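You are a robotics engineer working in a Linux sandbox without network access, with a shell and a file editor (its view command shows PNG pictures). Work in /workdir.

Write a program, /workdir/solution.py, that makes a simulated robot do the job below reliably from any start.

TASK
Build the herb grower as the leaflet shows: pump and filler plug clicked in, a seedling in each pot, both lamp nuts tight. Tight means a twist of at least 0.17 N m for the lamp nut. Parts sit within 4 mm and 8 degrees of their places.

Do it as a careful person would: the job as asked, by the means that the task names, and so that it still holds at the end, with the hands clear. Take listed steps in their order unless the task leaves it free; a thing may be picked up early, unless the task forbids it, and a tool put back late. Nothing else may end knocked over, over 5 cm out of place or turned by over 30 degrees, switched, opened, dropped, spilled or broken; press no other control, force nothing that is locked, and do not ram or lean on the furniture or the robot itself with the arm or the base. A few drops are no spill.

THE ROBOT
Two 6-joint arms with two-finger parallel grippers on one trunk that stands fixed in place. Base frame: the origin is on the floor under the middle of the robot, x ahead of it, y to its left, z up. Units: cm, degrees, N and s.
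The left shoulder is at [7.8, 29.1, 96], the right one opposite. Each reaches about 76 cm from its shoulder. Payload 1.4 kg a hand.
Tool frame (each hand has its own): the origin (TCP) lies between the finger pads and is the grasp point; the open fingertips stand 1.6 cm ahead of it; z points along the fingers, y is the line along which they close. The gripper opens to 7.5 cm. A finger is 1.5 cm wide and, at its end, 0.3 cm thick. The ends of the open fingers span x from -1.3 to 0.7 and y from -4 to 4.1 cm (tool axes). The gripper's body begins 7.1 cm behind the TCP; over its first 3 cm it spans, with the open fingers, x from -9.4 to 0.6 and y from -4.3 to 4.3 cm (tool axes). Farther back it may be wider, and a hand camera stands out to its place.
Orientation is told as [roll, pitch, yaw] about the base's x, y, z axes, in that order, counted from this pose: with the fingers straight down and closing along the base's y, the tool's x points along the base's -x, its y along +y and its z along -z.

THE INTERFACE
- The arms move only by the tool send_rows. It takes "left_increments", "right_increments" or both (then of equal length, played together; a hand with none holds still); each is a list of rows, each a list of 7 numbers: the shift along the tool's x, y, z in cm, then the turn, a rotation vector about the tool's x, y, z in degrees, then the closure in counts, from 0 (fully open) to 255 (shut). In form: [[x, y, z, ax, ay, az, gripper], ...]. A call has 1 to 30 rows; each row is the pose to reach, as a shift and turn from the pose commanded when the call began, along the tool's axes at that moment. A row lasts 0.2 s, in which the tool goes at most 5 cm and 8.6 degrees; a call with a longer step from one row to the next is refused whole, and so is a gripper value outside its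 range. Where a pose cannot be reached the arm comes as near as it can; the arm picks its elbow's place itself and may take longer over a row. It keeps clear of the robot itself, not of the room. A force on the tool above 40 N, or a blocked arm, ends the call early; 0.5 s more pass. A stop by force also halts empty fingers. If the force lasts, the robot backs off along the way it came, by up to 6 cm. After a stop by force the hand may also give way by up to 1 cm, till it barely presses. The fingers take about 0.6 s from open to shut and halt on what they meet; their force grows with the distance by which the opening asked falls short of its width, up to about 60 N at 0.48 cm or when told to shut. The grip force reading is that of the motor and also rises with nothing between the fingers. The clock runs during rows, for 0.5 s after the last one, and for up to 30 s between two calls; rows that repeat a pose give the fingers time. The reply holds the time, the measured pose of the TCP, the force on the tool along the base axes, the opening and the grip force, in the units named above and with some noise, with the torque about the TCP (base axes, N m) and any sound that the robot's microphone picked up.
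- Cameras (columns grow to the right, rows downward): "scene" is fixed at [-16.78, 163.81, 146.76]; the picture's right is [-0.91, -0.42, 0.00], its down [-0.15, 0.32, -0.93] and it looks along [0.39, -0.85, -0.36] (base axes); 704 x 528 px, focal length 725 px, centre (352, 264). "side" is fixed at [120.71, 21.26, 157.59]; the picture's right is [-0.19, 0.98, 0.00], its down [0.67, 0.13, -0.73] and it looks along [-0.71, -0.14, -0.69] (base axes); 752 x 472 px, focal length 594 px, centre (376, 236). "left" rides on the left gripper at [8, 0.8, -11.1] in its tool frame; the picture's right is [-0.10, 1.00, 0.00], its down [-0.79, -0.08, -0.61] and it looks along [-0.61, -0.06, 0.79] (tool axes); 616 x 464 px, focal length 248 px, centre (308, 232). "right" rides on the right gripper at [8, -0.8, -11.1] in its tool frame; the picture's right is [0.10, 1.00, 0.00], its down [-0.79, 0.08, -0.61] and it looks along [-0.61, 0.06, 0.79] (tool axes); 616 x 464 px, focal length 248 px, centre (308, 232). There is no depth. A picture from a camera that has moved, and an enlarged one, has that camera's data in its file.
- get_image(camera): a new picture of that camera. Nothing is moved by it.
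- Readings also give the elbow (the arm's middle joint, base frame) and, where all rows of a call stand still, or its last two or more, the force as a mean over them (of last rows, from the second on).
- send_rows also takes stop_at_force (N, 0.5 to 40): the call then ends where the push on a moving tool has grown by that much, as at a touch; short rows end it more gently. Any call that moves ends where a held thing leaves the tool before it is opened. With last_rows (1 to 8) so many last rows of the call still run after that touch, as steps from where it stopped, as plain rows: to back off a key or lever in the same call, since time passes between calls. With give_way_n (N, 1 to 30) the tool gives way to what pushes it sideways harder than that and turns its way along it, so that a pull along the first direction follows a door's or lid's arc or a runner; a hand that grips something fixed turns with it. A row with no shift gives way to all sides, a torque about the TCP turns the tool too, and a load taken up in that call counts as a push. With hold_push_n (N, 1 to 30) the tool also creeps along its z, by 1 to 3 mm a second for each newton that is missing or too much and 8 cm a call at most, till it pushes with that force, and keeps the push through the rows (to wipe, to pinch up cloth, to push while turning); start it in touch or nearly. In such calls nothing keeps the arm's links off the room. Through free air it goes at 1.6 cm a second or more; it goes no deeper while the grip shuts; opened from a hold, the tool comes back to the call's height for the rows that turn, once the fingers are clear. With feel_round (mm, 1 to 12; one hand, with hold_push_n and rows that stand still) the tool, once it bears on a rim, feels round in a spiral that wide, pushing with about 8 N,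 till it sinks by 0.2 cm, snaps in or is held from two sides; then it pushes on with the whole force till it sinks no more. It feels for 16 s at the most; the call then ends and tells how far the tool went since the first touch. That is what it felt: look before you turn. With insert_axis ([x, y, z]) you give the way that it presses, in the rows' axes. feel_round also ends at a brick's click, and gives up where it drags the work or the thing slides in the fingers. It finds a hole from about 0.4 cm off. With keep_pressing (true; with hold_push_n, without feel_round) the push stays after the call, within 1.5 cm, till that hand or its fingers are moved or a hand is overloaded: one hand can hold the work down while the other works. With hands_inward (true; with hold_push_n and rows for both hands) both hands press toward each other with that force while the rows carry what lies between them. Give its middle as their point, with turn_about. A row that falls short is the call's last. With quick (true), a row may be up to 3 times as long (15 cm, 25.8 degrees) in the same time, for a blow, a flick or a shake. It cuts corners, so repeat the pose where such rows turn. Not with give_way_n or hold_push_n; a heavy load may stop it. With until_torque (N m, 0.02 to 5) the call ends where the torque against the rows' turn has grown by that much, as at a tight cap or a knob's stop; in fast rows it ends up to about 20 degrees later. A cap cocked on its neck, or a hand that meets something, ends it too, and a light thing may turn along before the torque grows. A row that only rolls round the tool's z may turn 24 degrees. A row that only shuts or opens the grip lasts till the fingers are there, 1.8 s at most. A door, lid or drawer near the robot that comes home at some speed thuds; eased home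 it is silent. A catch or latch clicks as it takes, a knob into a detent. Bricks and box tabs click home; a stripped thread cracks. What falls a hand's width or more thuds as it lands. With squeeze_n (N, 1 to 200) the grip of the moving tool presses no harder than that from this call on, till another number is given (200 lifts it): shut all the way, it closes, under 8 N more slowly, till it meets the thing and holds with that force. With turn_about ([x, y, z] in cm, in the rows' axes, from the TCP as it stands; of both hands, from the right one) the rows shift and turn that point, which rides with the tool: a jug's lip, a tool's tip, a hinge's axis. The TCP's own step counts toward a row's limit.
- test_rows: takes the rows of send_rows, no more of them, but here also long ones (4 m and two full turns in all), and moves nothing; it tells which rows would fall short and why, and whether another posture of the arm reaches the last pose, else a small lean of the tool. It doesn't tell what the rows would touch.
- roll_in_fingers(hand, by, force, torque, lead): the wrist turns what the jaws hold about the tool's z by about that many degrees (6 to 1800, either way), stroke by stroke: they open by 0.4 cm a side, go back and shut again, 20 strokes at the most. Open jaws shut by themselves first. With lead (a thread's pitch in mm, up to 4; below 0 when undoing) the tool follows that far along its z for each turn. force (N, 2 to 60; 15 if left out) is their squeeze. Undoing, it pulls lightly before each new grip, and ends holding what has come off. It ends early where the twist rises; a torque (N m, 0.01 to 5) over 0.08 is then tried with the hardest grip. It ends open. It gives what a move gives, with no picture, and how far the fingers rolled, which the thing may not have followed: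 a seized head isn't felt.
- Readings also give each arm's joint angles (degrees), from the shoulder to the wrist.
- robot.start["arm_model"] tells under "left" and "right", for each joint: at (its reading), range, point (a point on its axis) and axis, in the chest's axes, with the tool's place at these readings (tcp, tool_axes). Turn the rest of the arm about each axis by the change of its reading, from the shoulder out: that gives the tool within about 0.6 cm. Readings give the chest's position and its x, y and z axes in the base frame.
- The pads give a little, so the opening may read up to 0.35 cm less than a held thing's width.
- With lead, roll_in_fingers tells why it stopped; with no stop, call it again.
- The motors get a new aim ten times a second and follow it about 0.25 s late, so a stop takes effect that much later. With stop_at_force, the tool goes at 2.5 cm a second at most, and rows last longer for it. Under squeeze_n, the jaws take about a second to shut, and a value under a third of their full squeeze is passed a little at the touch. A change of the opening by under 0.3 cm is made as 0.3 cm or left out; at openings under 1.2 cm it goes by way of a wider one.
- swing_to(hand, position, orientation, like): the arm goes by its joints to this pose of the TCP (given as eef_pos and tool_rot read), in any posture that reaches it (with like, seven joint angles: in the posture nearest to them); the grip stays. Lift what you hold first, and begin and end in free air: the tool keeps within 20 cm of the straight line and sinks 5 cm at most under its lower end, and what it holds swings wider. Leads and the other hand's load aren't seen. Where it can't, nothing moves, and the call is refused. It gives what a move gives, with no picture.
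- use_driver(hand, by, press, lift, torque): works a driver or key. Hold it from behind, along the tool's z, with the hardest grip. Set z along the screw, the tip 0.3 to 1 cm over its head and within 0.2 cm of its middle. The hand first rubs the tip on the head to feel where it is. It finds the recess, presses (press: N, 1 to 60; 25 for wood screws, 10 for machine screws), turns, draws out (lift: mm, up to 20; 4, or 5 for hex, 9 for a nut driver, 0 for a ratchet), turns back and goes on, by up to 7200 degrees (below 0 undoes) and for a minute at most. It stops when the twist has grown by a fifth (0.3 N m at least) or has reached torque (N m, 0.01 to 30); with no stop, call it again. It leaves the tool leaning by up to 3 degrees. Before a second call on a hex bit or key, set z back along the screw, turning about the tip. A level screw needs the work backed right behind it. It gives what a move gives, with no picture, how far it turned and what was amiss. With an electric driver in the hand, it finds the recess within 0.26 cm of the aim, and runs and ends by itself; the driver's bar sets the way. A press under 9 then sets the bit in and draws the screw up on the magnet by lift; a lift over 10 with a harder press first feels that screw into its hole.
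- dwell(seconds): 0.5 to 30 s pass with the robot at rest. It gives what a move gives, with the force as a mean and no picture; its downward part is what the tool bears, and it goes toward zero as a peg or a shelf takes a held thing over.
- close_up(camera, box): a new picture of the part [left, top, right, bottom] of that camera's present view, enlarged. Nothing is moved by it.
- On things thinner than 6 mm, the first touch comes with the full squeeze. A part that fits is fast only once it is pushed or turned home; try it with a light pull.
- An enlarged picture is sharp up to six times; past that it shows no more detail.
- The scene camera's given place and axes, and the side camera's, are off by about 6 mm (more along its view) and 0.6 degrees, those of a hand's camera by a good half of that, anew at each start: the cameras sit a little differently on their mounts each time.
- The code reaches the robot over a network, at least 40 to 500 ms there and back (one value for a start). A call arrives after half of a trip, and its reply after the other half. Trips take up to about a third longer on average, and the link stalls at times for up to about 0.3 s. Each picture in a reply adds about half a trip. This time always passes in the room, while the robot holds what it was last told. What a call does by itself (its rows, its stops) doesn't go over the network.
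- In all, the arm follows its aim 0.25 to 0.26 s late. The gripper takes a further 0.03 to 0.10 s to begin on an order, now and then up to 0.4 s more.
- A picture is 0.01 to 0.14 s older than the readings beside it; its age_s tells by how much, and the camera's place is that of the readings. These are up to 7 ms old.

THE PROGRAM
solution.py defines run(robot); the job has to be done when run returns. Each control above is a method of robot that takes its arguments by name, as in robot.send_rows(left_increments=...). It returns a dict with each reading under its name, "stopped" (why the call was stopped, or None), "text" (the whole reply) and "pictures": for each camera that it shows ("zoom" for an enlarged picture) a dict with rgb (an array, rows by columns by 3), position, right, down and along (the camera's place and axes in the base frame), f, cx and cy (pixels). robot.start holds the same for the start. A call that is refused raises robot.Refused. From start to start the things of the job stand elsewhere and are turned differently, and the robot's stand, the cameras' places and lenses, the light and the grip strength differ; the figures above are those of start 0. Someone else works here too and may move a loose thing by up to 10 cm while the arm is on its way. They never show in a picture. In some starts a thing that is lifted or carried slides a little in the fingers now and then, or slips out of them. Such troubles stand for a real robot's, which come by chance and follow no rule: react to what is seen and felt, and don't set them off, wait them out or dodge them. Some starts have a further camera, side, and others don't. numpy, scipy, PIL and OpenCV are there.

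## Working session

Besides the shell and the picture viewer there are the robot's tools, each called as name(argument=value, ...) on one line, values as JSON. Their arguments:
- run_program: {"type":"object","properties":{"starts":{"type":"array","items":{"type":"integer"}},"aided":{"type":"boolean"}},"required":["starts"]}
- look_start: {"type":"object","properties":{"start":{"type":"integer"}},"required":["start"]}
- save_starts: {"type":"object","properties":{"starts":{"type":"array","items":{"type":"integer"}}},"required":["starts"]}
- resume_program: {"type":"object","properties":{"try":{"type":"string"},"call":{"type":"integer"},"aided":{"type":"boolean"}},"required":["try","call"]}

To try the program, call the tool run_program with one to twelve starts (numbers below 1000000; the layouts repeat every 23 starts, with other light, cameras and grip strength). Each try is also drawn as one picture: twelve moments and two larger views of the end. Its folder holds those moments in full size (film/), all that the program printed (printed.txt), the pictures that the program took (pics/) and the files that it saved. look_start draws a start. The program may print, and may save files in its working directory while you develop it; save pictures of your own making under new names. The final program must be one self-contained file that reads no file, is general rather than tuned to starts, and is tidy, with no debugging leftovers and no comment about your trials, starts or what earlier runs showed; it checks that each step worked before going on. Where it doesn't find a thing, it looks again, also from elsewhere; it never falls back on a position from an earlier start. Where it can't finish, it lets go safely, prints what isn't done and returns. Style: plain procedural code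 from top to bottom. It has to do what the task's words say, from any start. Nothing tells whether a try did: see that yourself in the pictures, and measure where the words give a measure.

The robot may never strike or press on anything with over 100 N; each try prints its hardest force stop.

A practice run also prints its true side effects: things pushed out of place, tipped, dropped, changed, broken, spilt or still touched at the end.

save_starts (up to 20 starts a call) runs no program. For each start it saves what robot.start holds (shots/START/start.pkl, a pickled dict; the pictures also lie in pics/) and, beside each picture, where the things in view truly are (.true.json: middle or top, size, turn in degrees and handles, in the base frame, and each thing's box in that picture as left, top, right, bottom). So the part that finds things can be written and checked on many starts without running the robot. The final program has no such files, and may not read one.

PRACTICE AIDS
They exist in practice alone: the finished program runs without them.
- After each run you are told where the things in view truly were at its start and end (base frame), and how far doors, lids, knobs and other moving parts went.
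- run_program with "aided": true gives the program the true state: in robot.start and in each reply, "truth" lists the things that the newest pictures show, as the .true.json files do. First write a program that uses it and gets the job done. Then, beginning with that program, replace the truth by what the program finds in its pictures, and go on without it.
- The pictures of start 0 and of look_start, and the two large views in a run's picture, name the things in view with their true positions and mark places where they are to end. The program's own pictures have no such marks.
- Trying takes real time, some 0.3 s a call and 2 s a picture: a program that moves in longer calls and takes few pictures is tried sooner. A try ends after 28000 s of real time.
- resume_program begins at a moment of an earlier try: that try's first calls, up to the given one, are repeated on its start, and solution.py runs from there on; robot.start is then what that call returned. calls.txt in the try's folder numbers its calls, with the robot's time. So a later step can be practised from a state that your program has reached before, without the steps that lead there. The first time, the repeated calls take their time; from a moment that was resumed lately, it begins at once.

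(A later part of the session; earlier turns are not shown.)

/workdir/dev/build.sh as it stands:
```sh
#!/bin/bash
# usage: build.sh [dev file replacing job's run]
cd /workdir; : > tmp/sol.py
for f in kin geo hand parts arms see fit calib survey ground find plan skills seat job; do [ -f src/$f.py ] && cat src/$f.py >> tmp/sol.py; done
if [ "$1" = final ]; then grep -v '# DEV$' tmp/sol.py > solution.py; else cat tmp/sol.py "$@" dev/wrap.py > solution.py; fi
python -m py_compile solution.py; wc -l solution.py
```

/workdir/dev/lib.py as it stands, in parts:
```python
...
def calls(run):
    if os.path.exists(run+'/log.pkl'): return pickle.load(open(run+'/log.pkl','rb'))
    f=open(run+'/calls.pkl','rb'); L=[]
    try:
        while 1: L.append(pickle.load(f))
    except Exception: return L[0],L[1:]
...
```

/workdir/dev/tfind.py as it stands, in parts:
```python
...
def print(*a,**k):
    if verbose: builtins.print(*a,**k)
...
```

View /workdir/tmp/m.png

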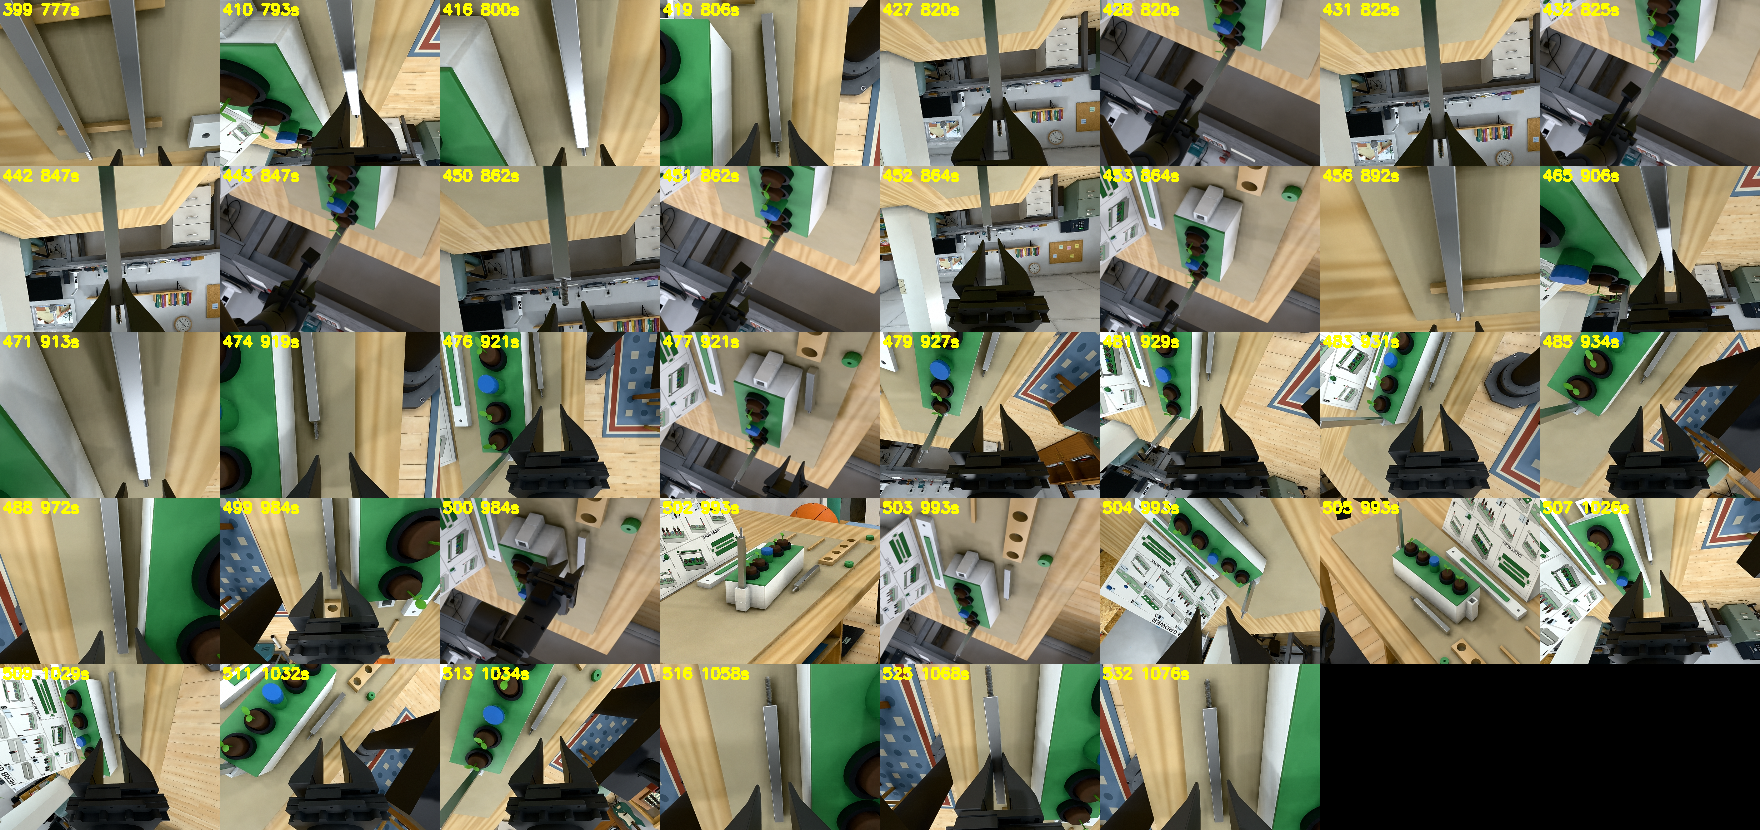

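View /workdir/tmp/m2.png

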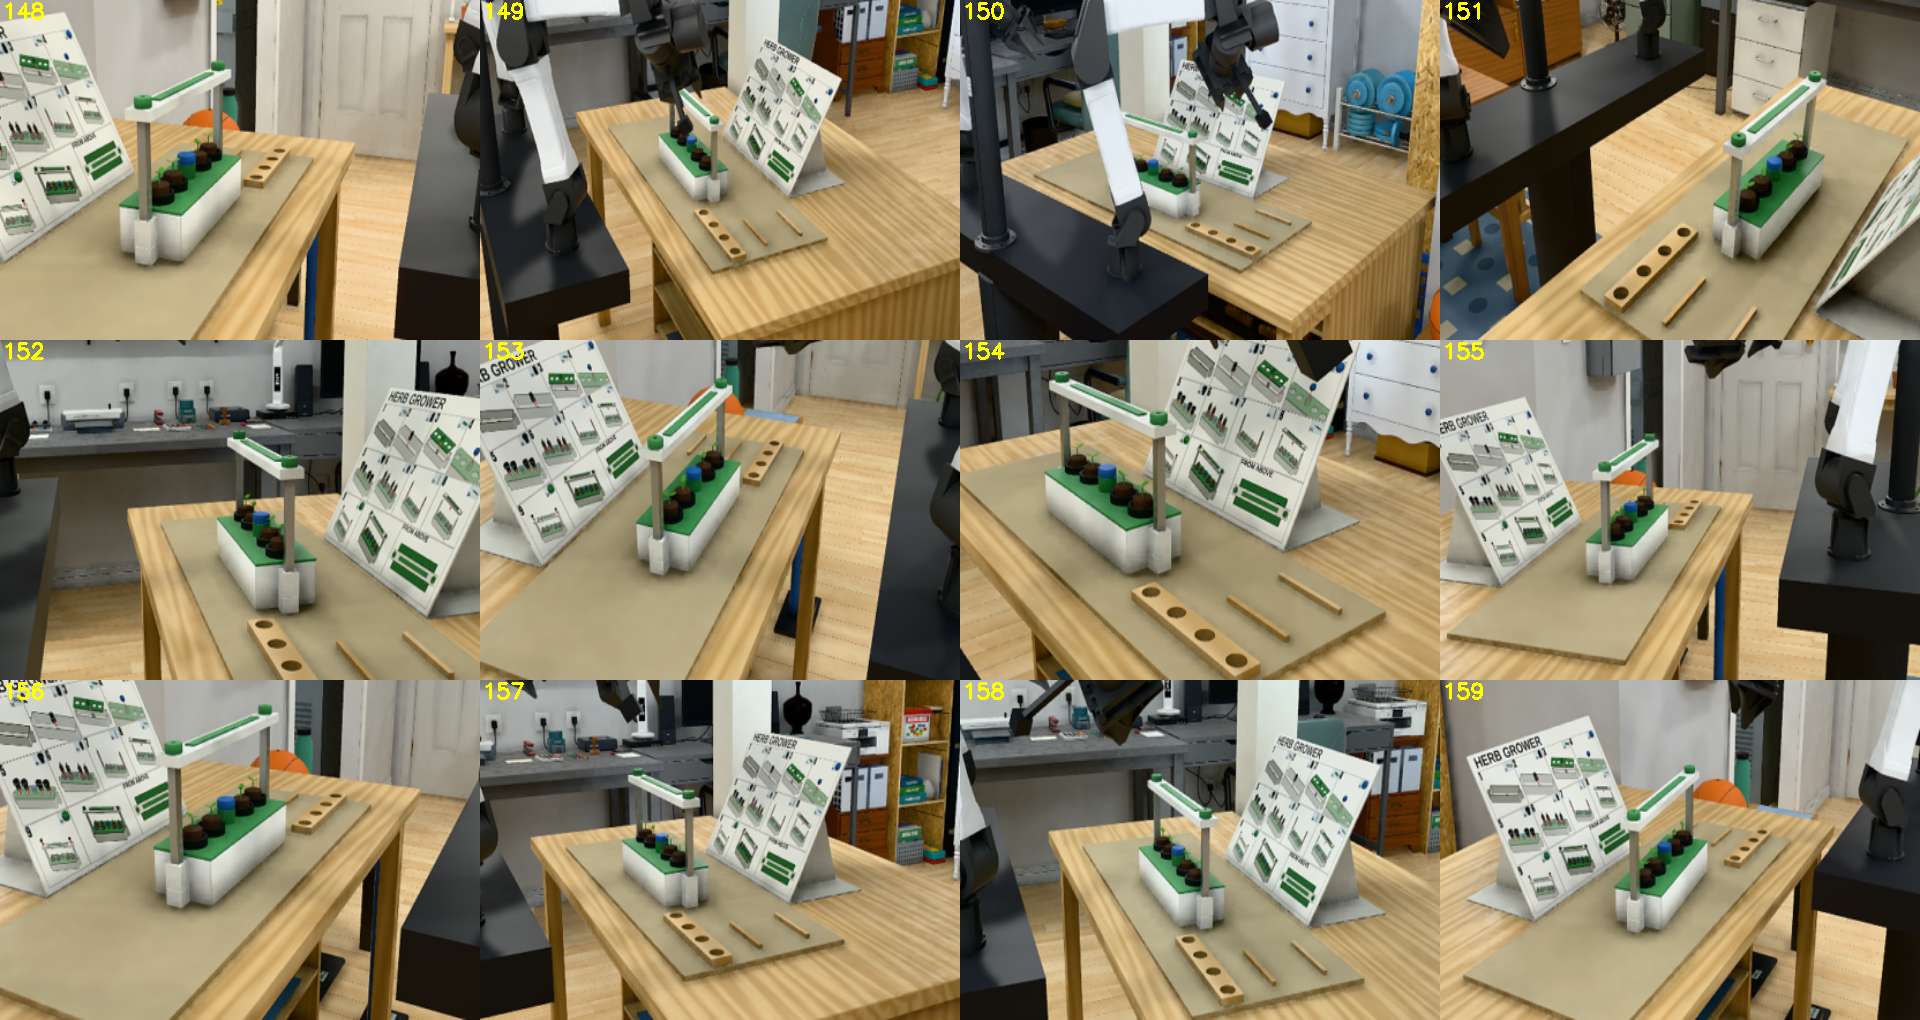

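```bash
cd /workdir && sed -n 484,502p runs/070_start159/calls.txt && python - <<'E'
import cv2,numpy as np,glob,os,json
def pics(d):
    C=[l.split() for l in open(d+'/calls.txt')]
    P=[int(c[0]) for c in C if c[3] in('get_image','close_up')]
    fs=[f for f in sorted(glob.glob(d+'/pics/*.png'),key=lambda f:int(os.path.basename(f).split('_')[0])) if not os.path.basename(f).startswith('000')]
    return dict(zip(P,fs))
F=pics('runs/070_start159'); I=[]
for n in (477,488,499,500,503):
    im=cv2.resize(cv2.imread(F[n]),(616,464)); cv2.putText(im,str(n),(2,18),0,.7,(0,255,255),2); I.append(im); print(n,open(F[n][:-3]+'json').read().replace('\n','').replace('  ','')[:300])
F=pics('runs/070_start150'); n=sorted(F)[-1]; im=cv2.resize(cv2.imread(F[n]),(616,464)); cv2.putText(im,'150 end',(2,18),0,.7,(0,255,255),2); I.append(im)
cv2.imwrite('tmp/m.png',np.vstack([np.hstack(I[:3]),np.hstack(I[3:])]))
E
```

```text
484 934.2 s send_rows
485 934.4 s get_image
486 968.5 s send_rows
487 972.6 s send_rows
488 972.8 s close_up
489 974.4 s send_rows
490 975.2 s send_rows
491 976.1 s send_rows
492 977.0 s send_rows
493 978.3 s send_rows
494 979.1 s send_rows
495 980.0 s send_rows
496 981.1 s send_rows
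497 982.2 s send_rows
498 984.0 s send_rows
499 984.2 s close_up
500 984.5 s close_up
501 992.9 s send_rows
502 993.1 s close_up
477 {"position": [28.36, -45.84, 110.34], "right": [-0.7779, 0.4114, -0.475], "down": [-0.4904, 0.0754, 0.8682], "along": [0.3929, 0.9084, 0.1431], "f": 1063.4, "cx": -181.8, "cy": 588.6, "age_s": 0.083}
488 {"position": [39.94, 39.59, 92.91], "right": [0.9978, 0.0348, -0.0558], "down": [0.0604, -0.8212, 0.5673], "along": [-0.0261, -0.5695, -0.8216], "f": 445.1, "cx": 327.8, "cy": 417.2, "age_s": 0.088}
499 {"position": [41.01, 39.68, 91.48], "right": [0.9981, 0.0405, -0.0475], "down": [0.06, -0.8284, 0.5568], "along": [-0.0167, -0.5585, -0.8293], "f": 247.5, "cx": 308.0, "cy": 232.0, "age_s": 0.07}
500 {"position": [28.36, -45.85, 110.34], "right": [-0.7779, 0.4114, -0.475], "down": [-0.4904, 0.0754, 0.8682], "along": [0.393, 0.9084, 0.1432], "f": 1063.4, "cx": -183.9, "cy": 588.6, "age_s": 0.067}
503 {"position": [28.36, -45.84, 110.34], "right": [-0.7779, 0.4114, -0.475], "down": [-0.4904, 0.0754, 0.8682], "along": [0.393, 0.9084, 0.1432], "f": 820.3, "cx": -91.4, "cy": 570.1, "age_s": 0.072}
```

View /workdir/tmp/m.png

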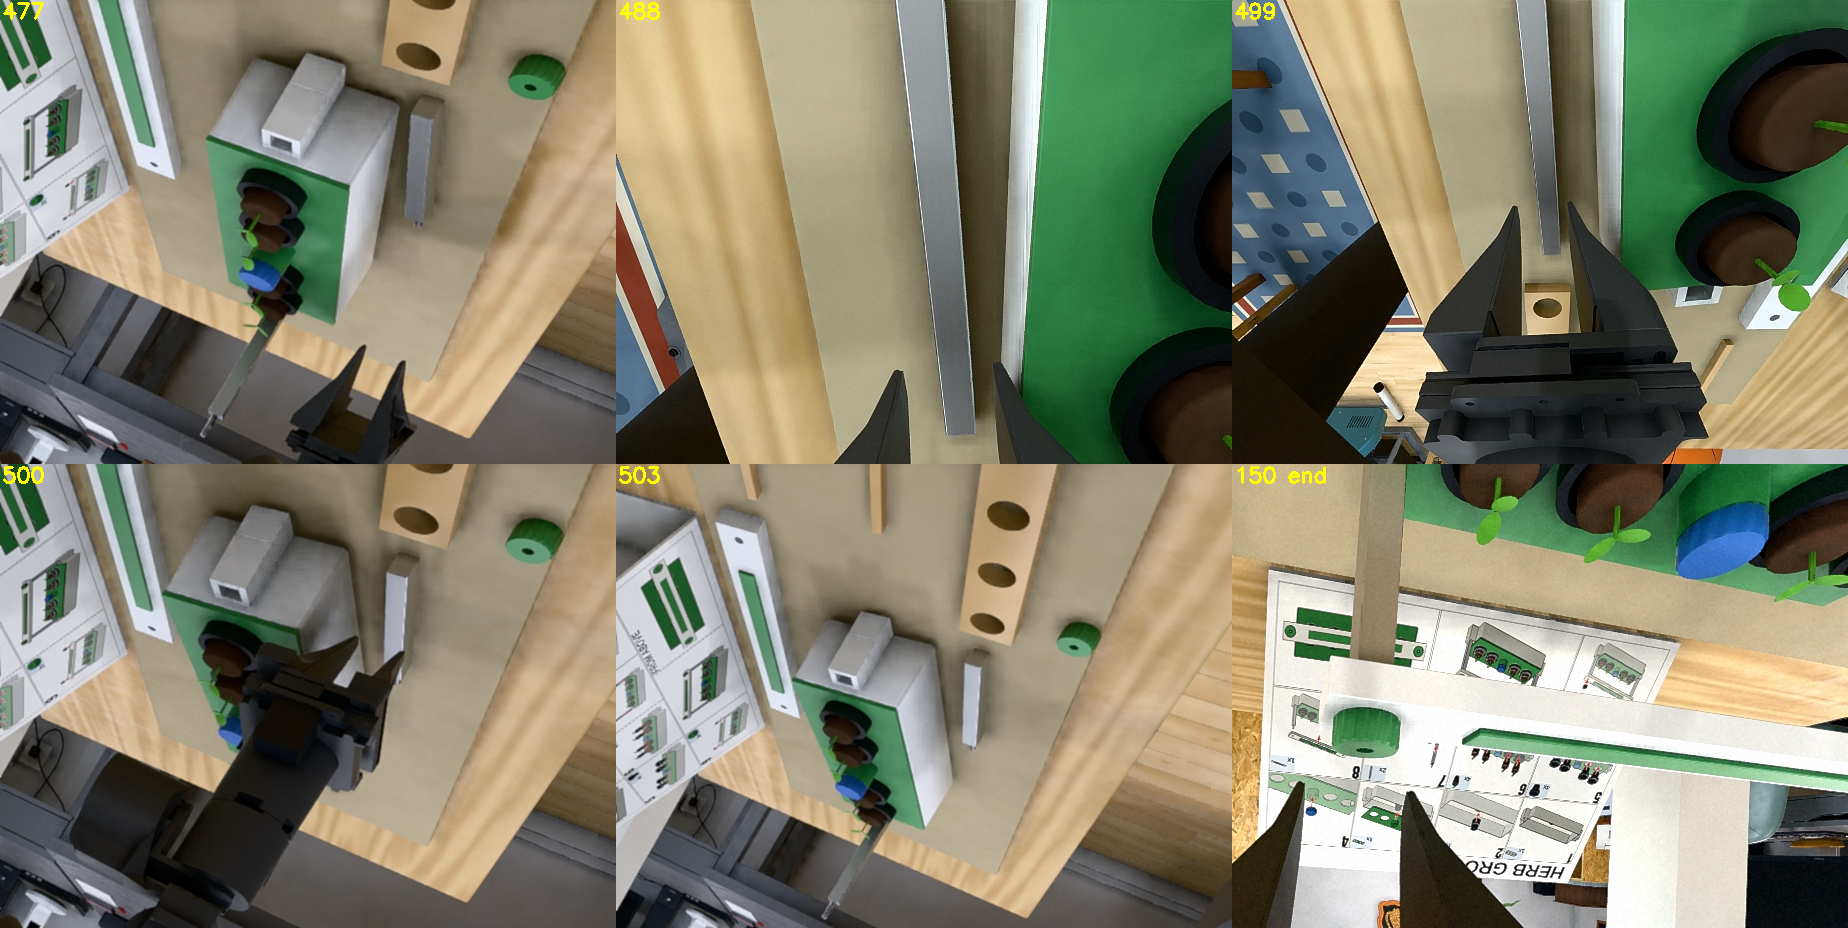

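```bash
cd /workdir && sed -n 1,250p src/plan.py
```

```text
# ---------------------------------------------------------------- keeping clear of things

CHANCE = np.random.default_rng(0)


def world_of(bodies, other_arm):
    return dict(bodies=bodies, skin=np.vstack([apply(body["T"], body["shape"]["skin"]) for body in bodies]), other=other_arm)


def world_for(hand, *but):
    """What an arm has to keep clear of: the scene and the other arm, less its own load and some bodies."""
    bodies = [body for body in JOB["scene"] if all(body is not other for other in (ARMS[hand]["load"], *but))]
    return world_of(bodies, robot_bodies(other_of(hand)))


def other_of(hand):
    return HANDS[hand == "left"]


def carried_by(hand):
    return ARMS[hand]["load"] and (ARMS[hand]["load"], ARMS[hand]["grasp"])


def room_of(movers, world, most=2.5):
    """The least distance from some bodies to a world, told up to `most`."""
    points = np.vstack([apply(body["T"], body["shape"]["skin"]) for body in movers])
    near = world["skin"][np.all((world["skin"] > points.min(0) - most) & (world["skin"] < points.max(0) + most), axis=1)]
    least = clearances(points, world["bodies"], most).min()
    return min(least, clearances(near, movers, most).min()) if len(near) and least > 0 else least


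def room_at(hand, q, width, world, carried=None, most=2.5):
    """How clear of a world an arm is, with a body and its place in the tool's frame if it carries one.

    The fingers, whose shape and place are known best, may come nearer than the rest."""
    arm = arm_bodies(hand, q, width)
    load = [dict(carried[0], T=arm[0]["T"] @ carried[1])] if carried else []
    least = most
    for movers, grace in ((arm[:1] + load, 0), (arm[1:3], JOB["grace"]), (arm[5:], -0.5), (arm[4:5], -0.5)):
        least = min(least, room_of(movers, world, least - grace) + grace)
        if least < 0.4:
            return least
    points = np.vstack([apply(body["T"], body["shape"]["skin"][::3]) for body in arm + load])
    return clearances(points, world["other"], least + 5).min() - 5


def raised(q, by):
    return np.clip(q + [0, -by, 0, 0.7 * by, 0, 0], np.minimum(q, JOINT_LOW + 8), np.maximum(q, JOINT_HIGH - 8))


def route(hand, goal, width):
    """A clear path of joint angles from where an arm is to a goal, where its fingers are to have a width, or None.

    Branches are grown from both ends till they meet."""
    arm, world = ARMS[hand], world_for(hand)
    ends, widths = [arm["true"], goal], [arm["width"], width]
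    places = np.array([chain(hand, q)[0][:3, 3] for q in ends])
    rooms = np.array([room_at(hand, *end, world, carried_by(hand)) for end in zip(ends, widths)])
    nearest = min(9, *map(outreach, ends)) - 1

    def clear(q):
        distances = np.linalg.norm(places - chain(hand, q)[0][:3, 3], axis=1)
        needed = min(2.0, *(np.minimum(rooms, 0.7 * rooms) - 0.1 + 0.15 * distances))
        return outreach(q) > nearest and room_at(hand, q, widths[distances.argmin()], world, carried_by(hand)) > needed

    def free(a, b):
        return all(map(clear, CHANCE.permutation(by_joints(hand, a, b, 1.5, 5))))
    trees = [[[end]] for end in ends]
    for count in range(1, 700):
        tree, other = trees[count % 2], trees[1 - count % 2]
        if count < 8:
            branch = [tree[0][0], raised(tree[0][0], (0, 6, 14, 26)[count // 2])]
        else:
            stem, spread = tree[CHANCE.integers(len(tree), size=2).max()], CHANCE.uniform(2, 14)
            q = raised(stem[-1], spread) + CHANCE.normal(0, spread, 6) * [0.6, 0.6, 1, 1, 1.5, 2]
            branch = stem + [np.clip(q, np.minimum(stem[-1], JOINT_LOW + 12), np.maximum(stem[-1], JOINT_HIGH - 12))]
        if free(*branch[-2:]):
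            tree.append(branch)
            for rest in sorted(other, key=lambda rest: np.linalg.norm(rest[-1] - branch[-1]))[:4]:
                if free(branch[-1], rest[-1]):
                    return shortened(hand, (branch + rest[::-1])[::1 - 2 * (count % 2)], free)
    return None


def shortened(hand, stops, free):
    """The path through some joint angles, leaving out those that it can freely do without."""
    path = []
    while len(stops) > 1:
        skip = next(i for i in range(len(stops) - 1, 0, -1) if i == 1 or free(stops[0], stops[i]))
        path, stops = path + by_joints(hand, stops[0], stops[skip]) + [stops[skip]], stops[skip:]
    return path


def path_through(hand, poses):
    path = [reach(hand, T, 0.5) for T in poses]
    if any(q is None for q in path):
        raise Trouble("a pose is out of the %s arm's reach" % hand)
    return path


def strain(q):
    """A cost for joints that are near the ends of their ranges, endless beyond them."""
    spare = leeway(q)
    cost = 4 * (ramp(spare, np.array([10, 10, 30, 15, 15, 15]), 0) ** 2).sum(-1)
    return np.where((spare.min(-1) > 3) & (outreach(q) > 7), cost, np.inf)


def viewpoints(hand, point, distance, toward):
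    """Joint angles from which a hand's camera has a free view of a point, from as near a direction as may be."""
    arm, world = ARMS[hand], world_for(hand)
    turns = np.array([tool_turn(*angles) for angles in
                      itertools.product(range(-180, 180, 15), range(-40, 61, 10), (-30, -15, 0, 15, 30))])
    poses = np.tile(np.eye(4), (len(turns), 1, 1))
    sight = turns @ unit([-0.3, 0, 1])
    poses[:, :3, :3], poses[:, :3, 3] = turns, point - distance * sight - turns @ arm["mount"][:3, 3]
    q = joints_for(hand, poses)
    cost = strain(q) + 8 * sight @ unit(toward) + np.abs(np.nan_to_num(q) - arm["true"]).max(1) / 150
    for i in np.argsort(cost)[:min(150, np.isfinite(cost).sum())]:
        free = cast(point - distance * sight[i], sight[i:i + 1], world["bodies"] + world["other"])[0][0] > distance - 3.5
        if free and reach(hand, poses[i]) is not None and room_at(hand, q[i], arm["width"], world, carried_by(hand)) > 2:
            yield q[i]


def go(hand, goal, width=None):
    """Take an arm to some joint angles by a clear way. The fingers are given any new width half way there, in free air."""
    arm = ARMS[hand]
    path = route(hand, goal, width or arm["width"])
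    if path is None:
        say('no route', hand)  # DEV
        raise Trouble("no clear way for the %s arm" % hand)
    if width:
        half = len(path) // 2
        follow(hand, path[:half])
        path, arm["counts"] = path[half:], counts_for(width)
    arm["lead"] = np.zeros(6)
    follow(hand, path)
    if max(np.divide(gap(arm["command"], arm["read"]), (0.7, 2))) > 1:
        say('resync', gap(arm["command"], arm["read"]))  # DEV
        anchor(hand)


def park(hand):
    """Take an arm up and to its own side."""
    if abs(ARMS[hand]["true"] - parked(hand)).max() > 5:
        go(hand, parked(hand))


def parked(hand):
    return ARMS[hand].get("post", np.array([35 * SIDE[hand], -15, 100, 60, 0, 0]))


def face_tank(hand):
    """Choose the wrist angles with which a parked arm watches the tank."""
    def cost(q):
        C = chain(hand, q)[0] @ ARMS[hand]["mount"]
        return angle(C[:3, :3] @ [0, -0.5, 1], middle_of(*of_kind("tank")) + 8 * UP - C[:3, 3]) + 0.3 * abs(q[4]) + 0.1 * abs(q[3] - 60)
    wrists = itertools.product(range(0, 81, 8), range(-64, 65, 8), range(-100, 101, 10))
    ARMS[hand]["post"] = min((np.r_[parked(hand)[:3], wrist] for wrist in wrists), key=cost)


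def nearer_hand(point):
    return HANDS[int(point[1] < 0)]


def aim(hand, point, distance, toward=UP):
    """Bring a hand's camera to where it sees a point. Tells whether that could be done."""
    for q in itertools.islice(viewpoints(hand, point, distance, toward), 3):
        with contextlib.suppress(Trouble):
            go(hand, q)
            return True
    return False


# ---------------------------------------------------------------- choosing grasps and the way to a seat

# For each part: its width where it is gripped, the squeeze, the turn about its axis that changes nothing, the depth to
# which it goes into its seat, and the grips: place along its length, height of the fingertips on it and a cost.
WIDTHS = dict(pump=2.78, deck=2.98, plug=2.9, pot=4.58, seedling=2.98, post=1.38, bar=3.8, nut=2.36)
SQUEEZES = dict(pump=200, deck=200, plug=200, pot=10, seedling=1, post=200, bar=200, nut=200)
SYMMETRY = dict(pump=15, deck=180, plug=15, pot=15, seedling=15, post=90, bar=180, nut=15)
DEPTHS = dict(pump=0.6, deck=0.7, plug=0.6, pot=3.2, seedling=4.0, post=3.15, bar=2.2, nut=0.9)
GRIPS = dict(pump=((0, 1.35, 0),), deck=((0, 1.3, 0),), plug=((0, 1.05, 0),), pot=((0, 3.1, 0),), seedling=((0, 3.7, 0),),
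             post=((0, 12.5, 0), (0, 10, 0), (0, 7, 1), (0, 3.5, 2)), nut=((0, 0.2, 0), (-0.45, 0.2, 5), (0.45, 0.2, 5)),
             bar=tuple((x, 0.2, x * x / 12) for x in (0, -3, 3, -6, 6, -9, 9, -13, 13)))
FALLS = dict(pot=0.5, seedling=1.25)
TOPS = dict(pump=3.95, plug=1.8)
PAD = 0.9
TIP = np.array([(-0.7, 0, 0.65), (0.4, 0, 0.65), (0.7, 0, -0.1), (-1.25, 0, -0.1)])


def grasps_of(kind):
    """Tool poses in a part's frame that hold it, and their costs."""
    headings = range(0, 180, 15) if kind == "deck" else (0,)
    tilts = range(-60, 61, 5) if kind in ("deck", "bar") else range(-135, 136, 5)
    grasps, costs = [], []
    for (x, tips, cost), heading, tilt in itertools.product(GRIPS[kind], headings, tilts):
        R = tool_turn(heading, tilt)
        if kind == "post":
            x = np.sign(tilt) * (0.42 - (np.sign(tilt) * TIP @ R[0]).max())
        grasps.append(pose([x, 0, tips - (TIP @ R[2]).min()], R) @ pose([0, 0, -PAD]))
        costs.append(cost)
    return np.array(grasps), np.array(costs)


def spins_of(kind):
    return np.array([pose(R=turn([0, 0, a])) for a in range(0, 360, SYMMETRY[kind])])


def awkwardness(hand, tools):
    """A cost for tool poses that are strained, tilted or far off; endless where out of reach or in the table."""
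    lowest = np.min([tools[..., 2, :] @ np.r_[corner, 1] for corner in PALM_CORNERS], axis=0)
    far = ramp(np.linalg.norm(tools[..., :2, 3] - ARM_BASE[hand][:2], axis=-1), 45, 80)
    return np.where(lowest > JOB["table"] + 0.5, strain(joints_for(hand, tools)) + 5 * far + 3 * (1 + tools[..., 2, 2]), np.inf)


def over(hand, T, rise):
    """The tool pose from which to come down on a pose: straight above it, or drawn in where that is out of reach."""
    inward = unit((ARM_BASE[hand] - T[:3, 3]) * [1, 1, 0])
    poses = (shifted(T, rise * (UP + slant * inward)) for slant in (0, 0.15, 0.3))
    return next((above for above in poses if reach(hand, above) is not None), None)


def hover(hand, T, rise, width=None):
    """Bring a hand over a pose, by a clear way."""
    above = over(hand, T, rise)
    if above is None:
        raise Trouble("a pose is out of the %s arm's reach" % hand)
    go(hand, joints_for(hand, above), width)


def crowding(hand, T, rise, width, world):
    """A cost for how near the hand comes to things on its way down to a pose; endless where it can't get there."""
    above = over(hand, T, rise)
    rooms = []
    for share in (0, 1, 0.15, 0.35, 0.55, 0.78):
        q = None if above is None else reach(hand, between(T, above, share), 2)
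        rooms.append(0 if q is None else room_at(hand, q, width, world, most=1.3 + (share == 1)))
        if rooms[-1] < 0.5 + 0.3 * (share == 1):
            return np.inf
    stretch = ramp(leeway(joints_for(hand, above))[2], 22, 6)
    return 6 * (1.3 - min(rooms[1:])) + 2 * (1.3 - rooms[0]) + 3 * (2.3 - rooms[1]) + 6 * stretch


def rim_of(floor):
    """The outline of the mat or the table."""
    return cv2.convexHull(np.float32([apply(one["T"], one["shape"]["points"])[:, :2] for one in of_kind(floor)]))
```

```bash
cd /workdir && dev/build.sh
```

```text
2695 solution.py
```

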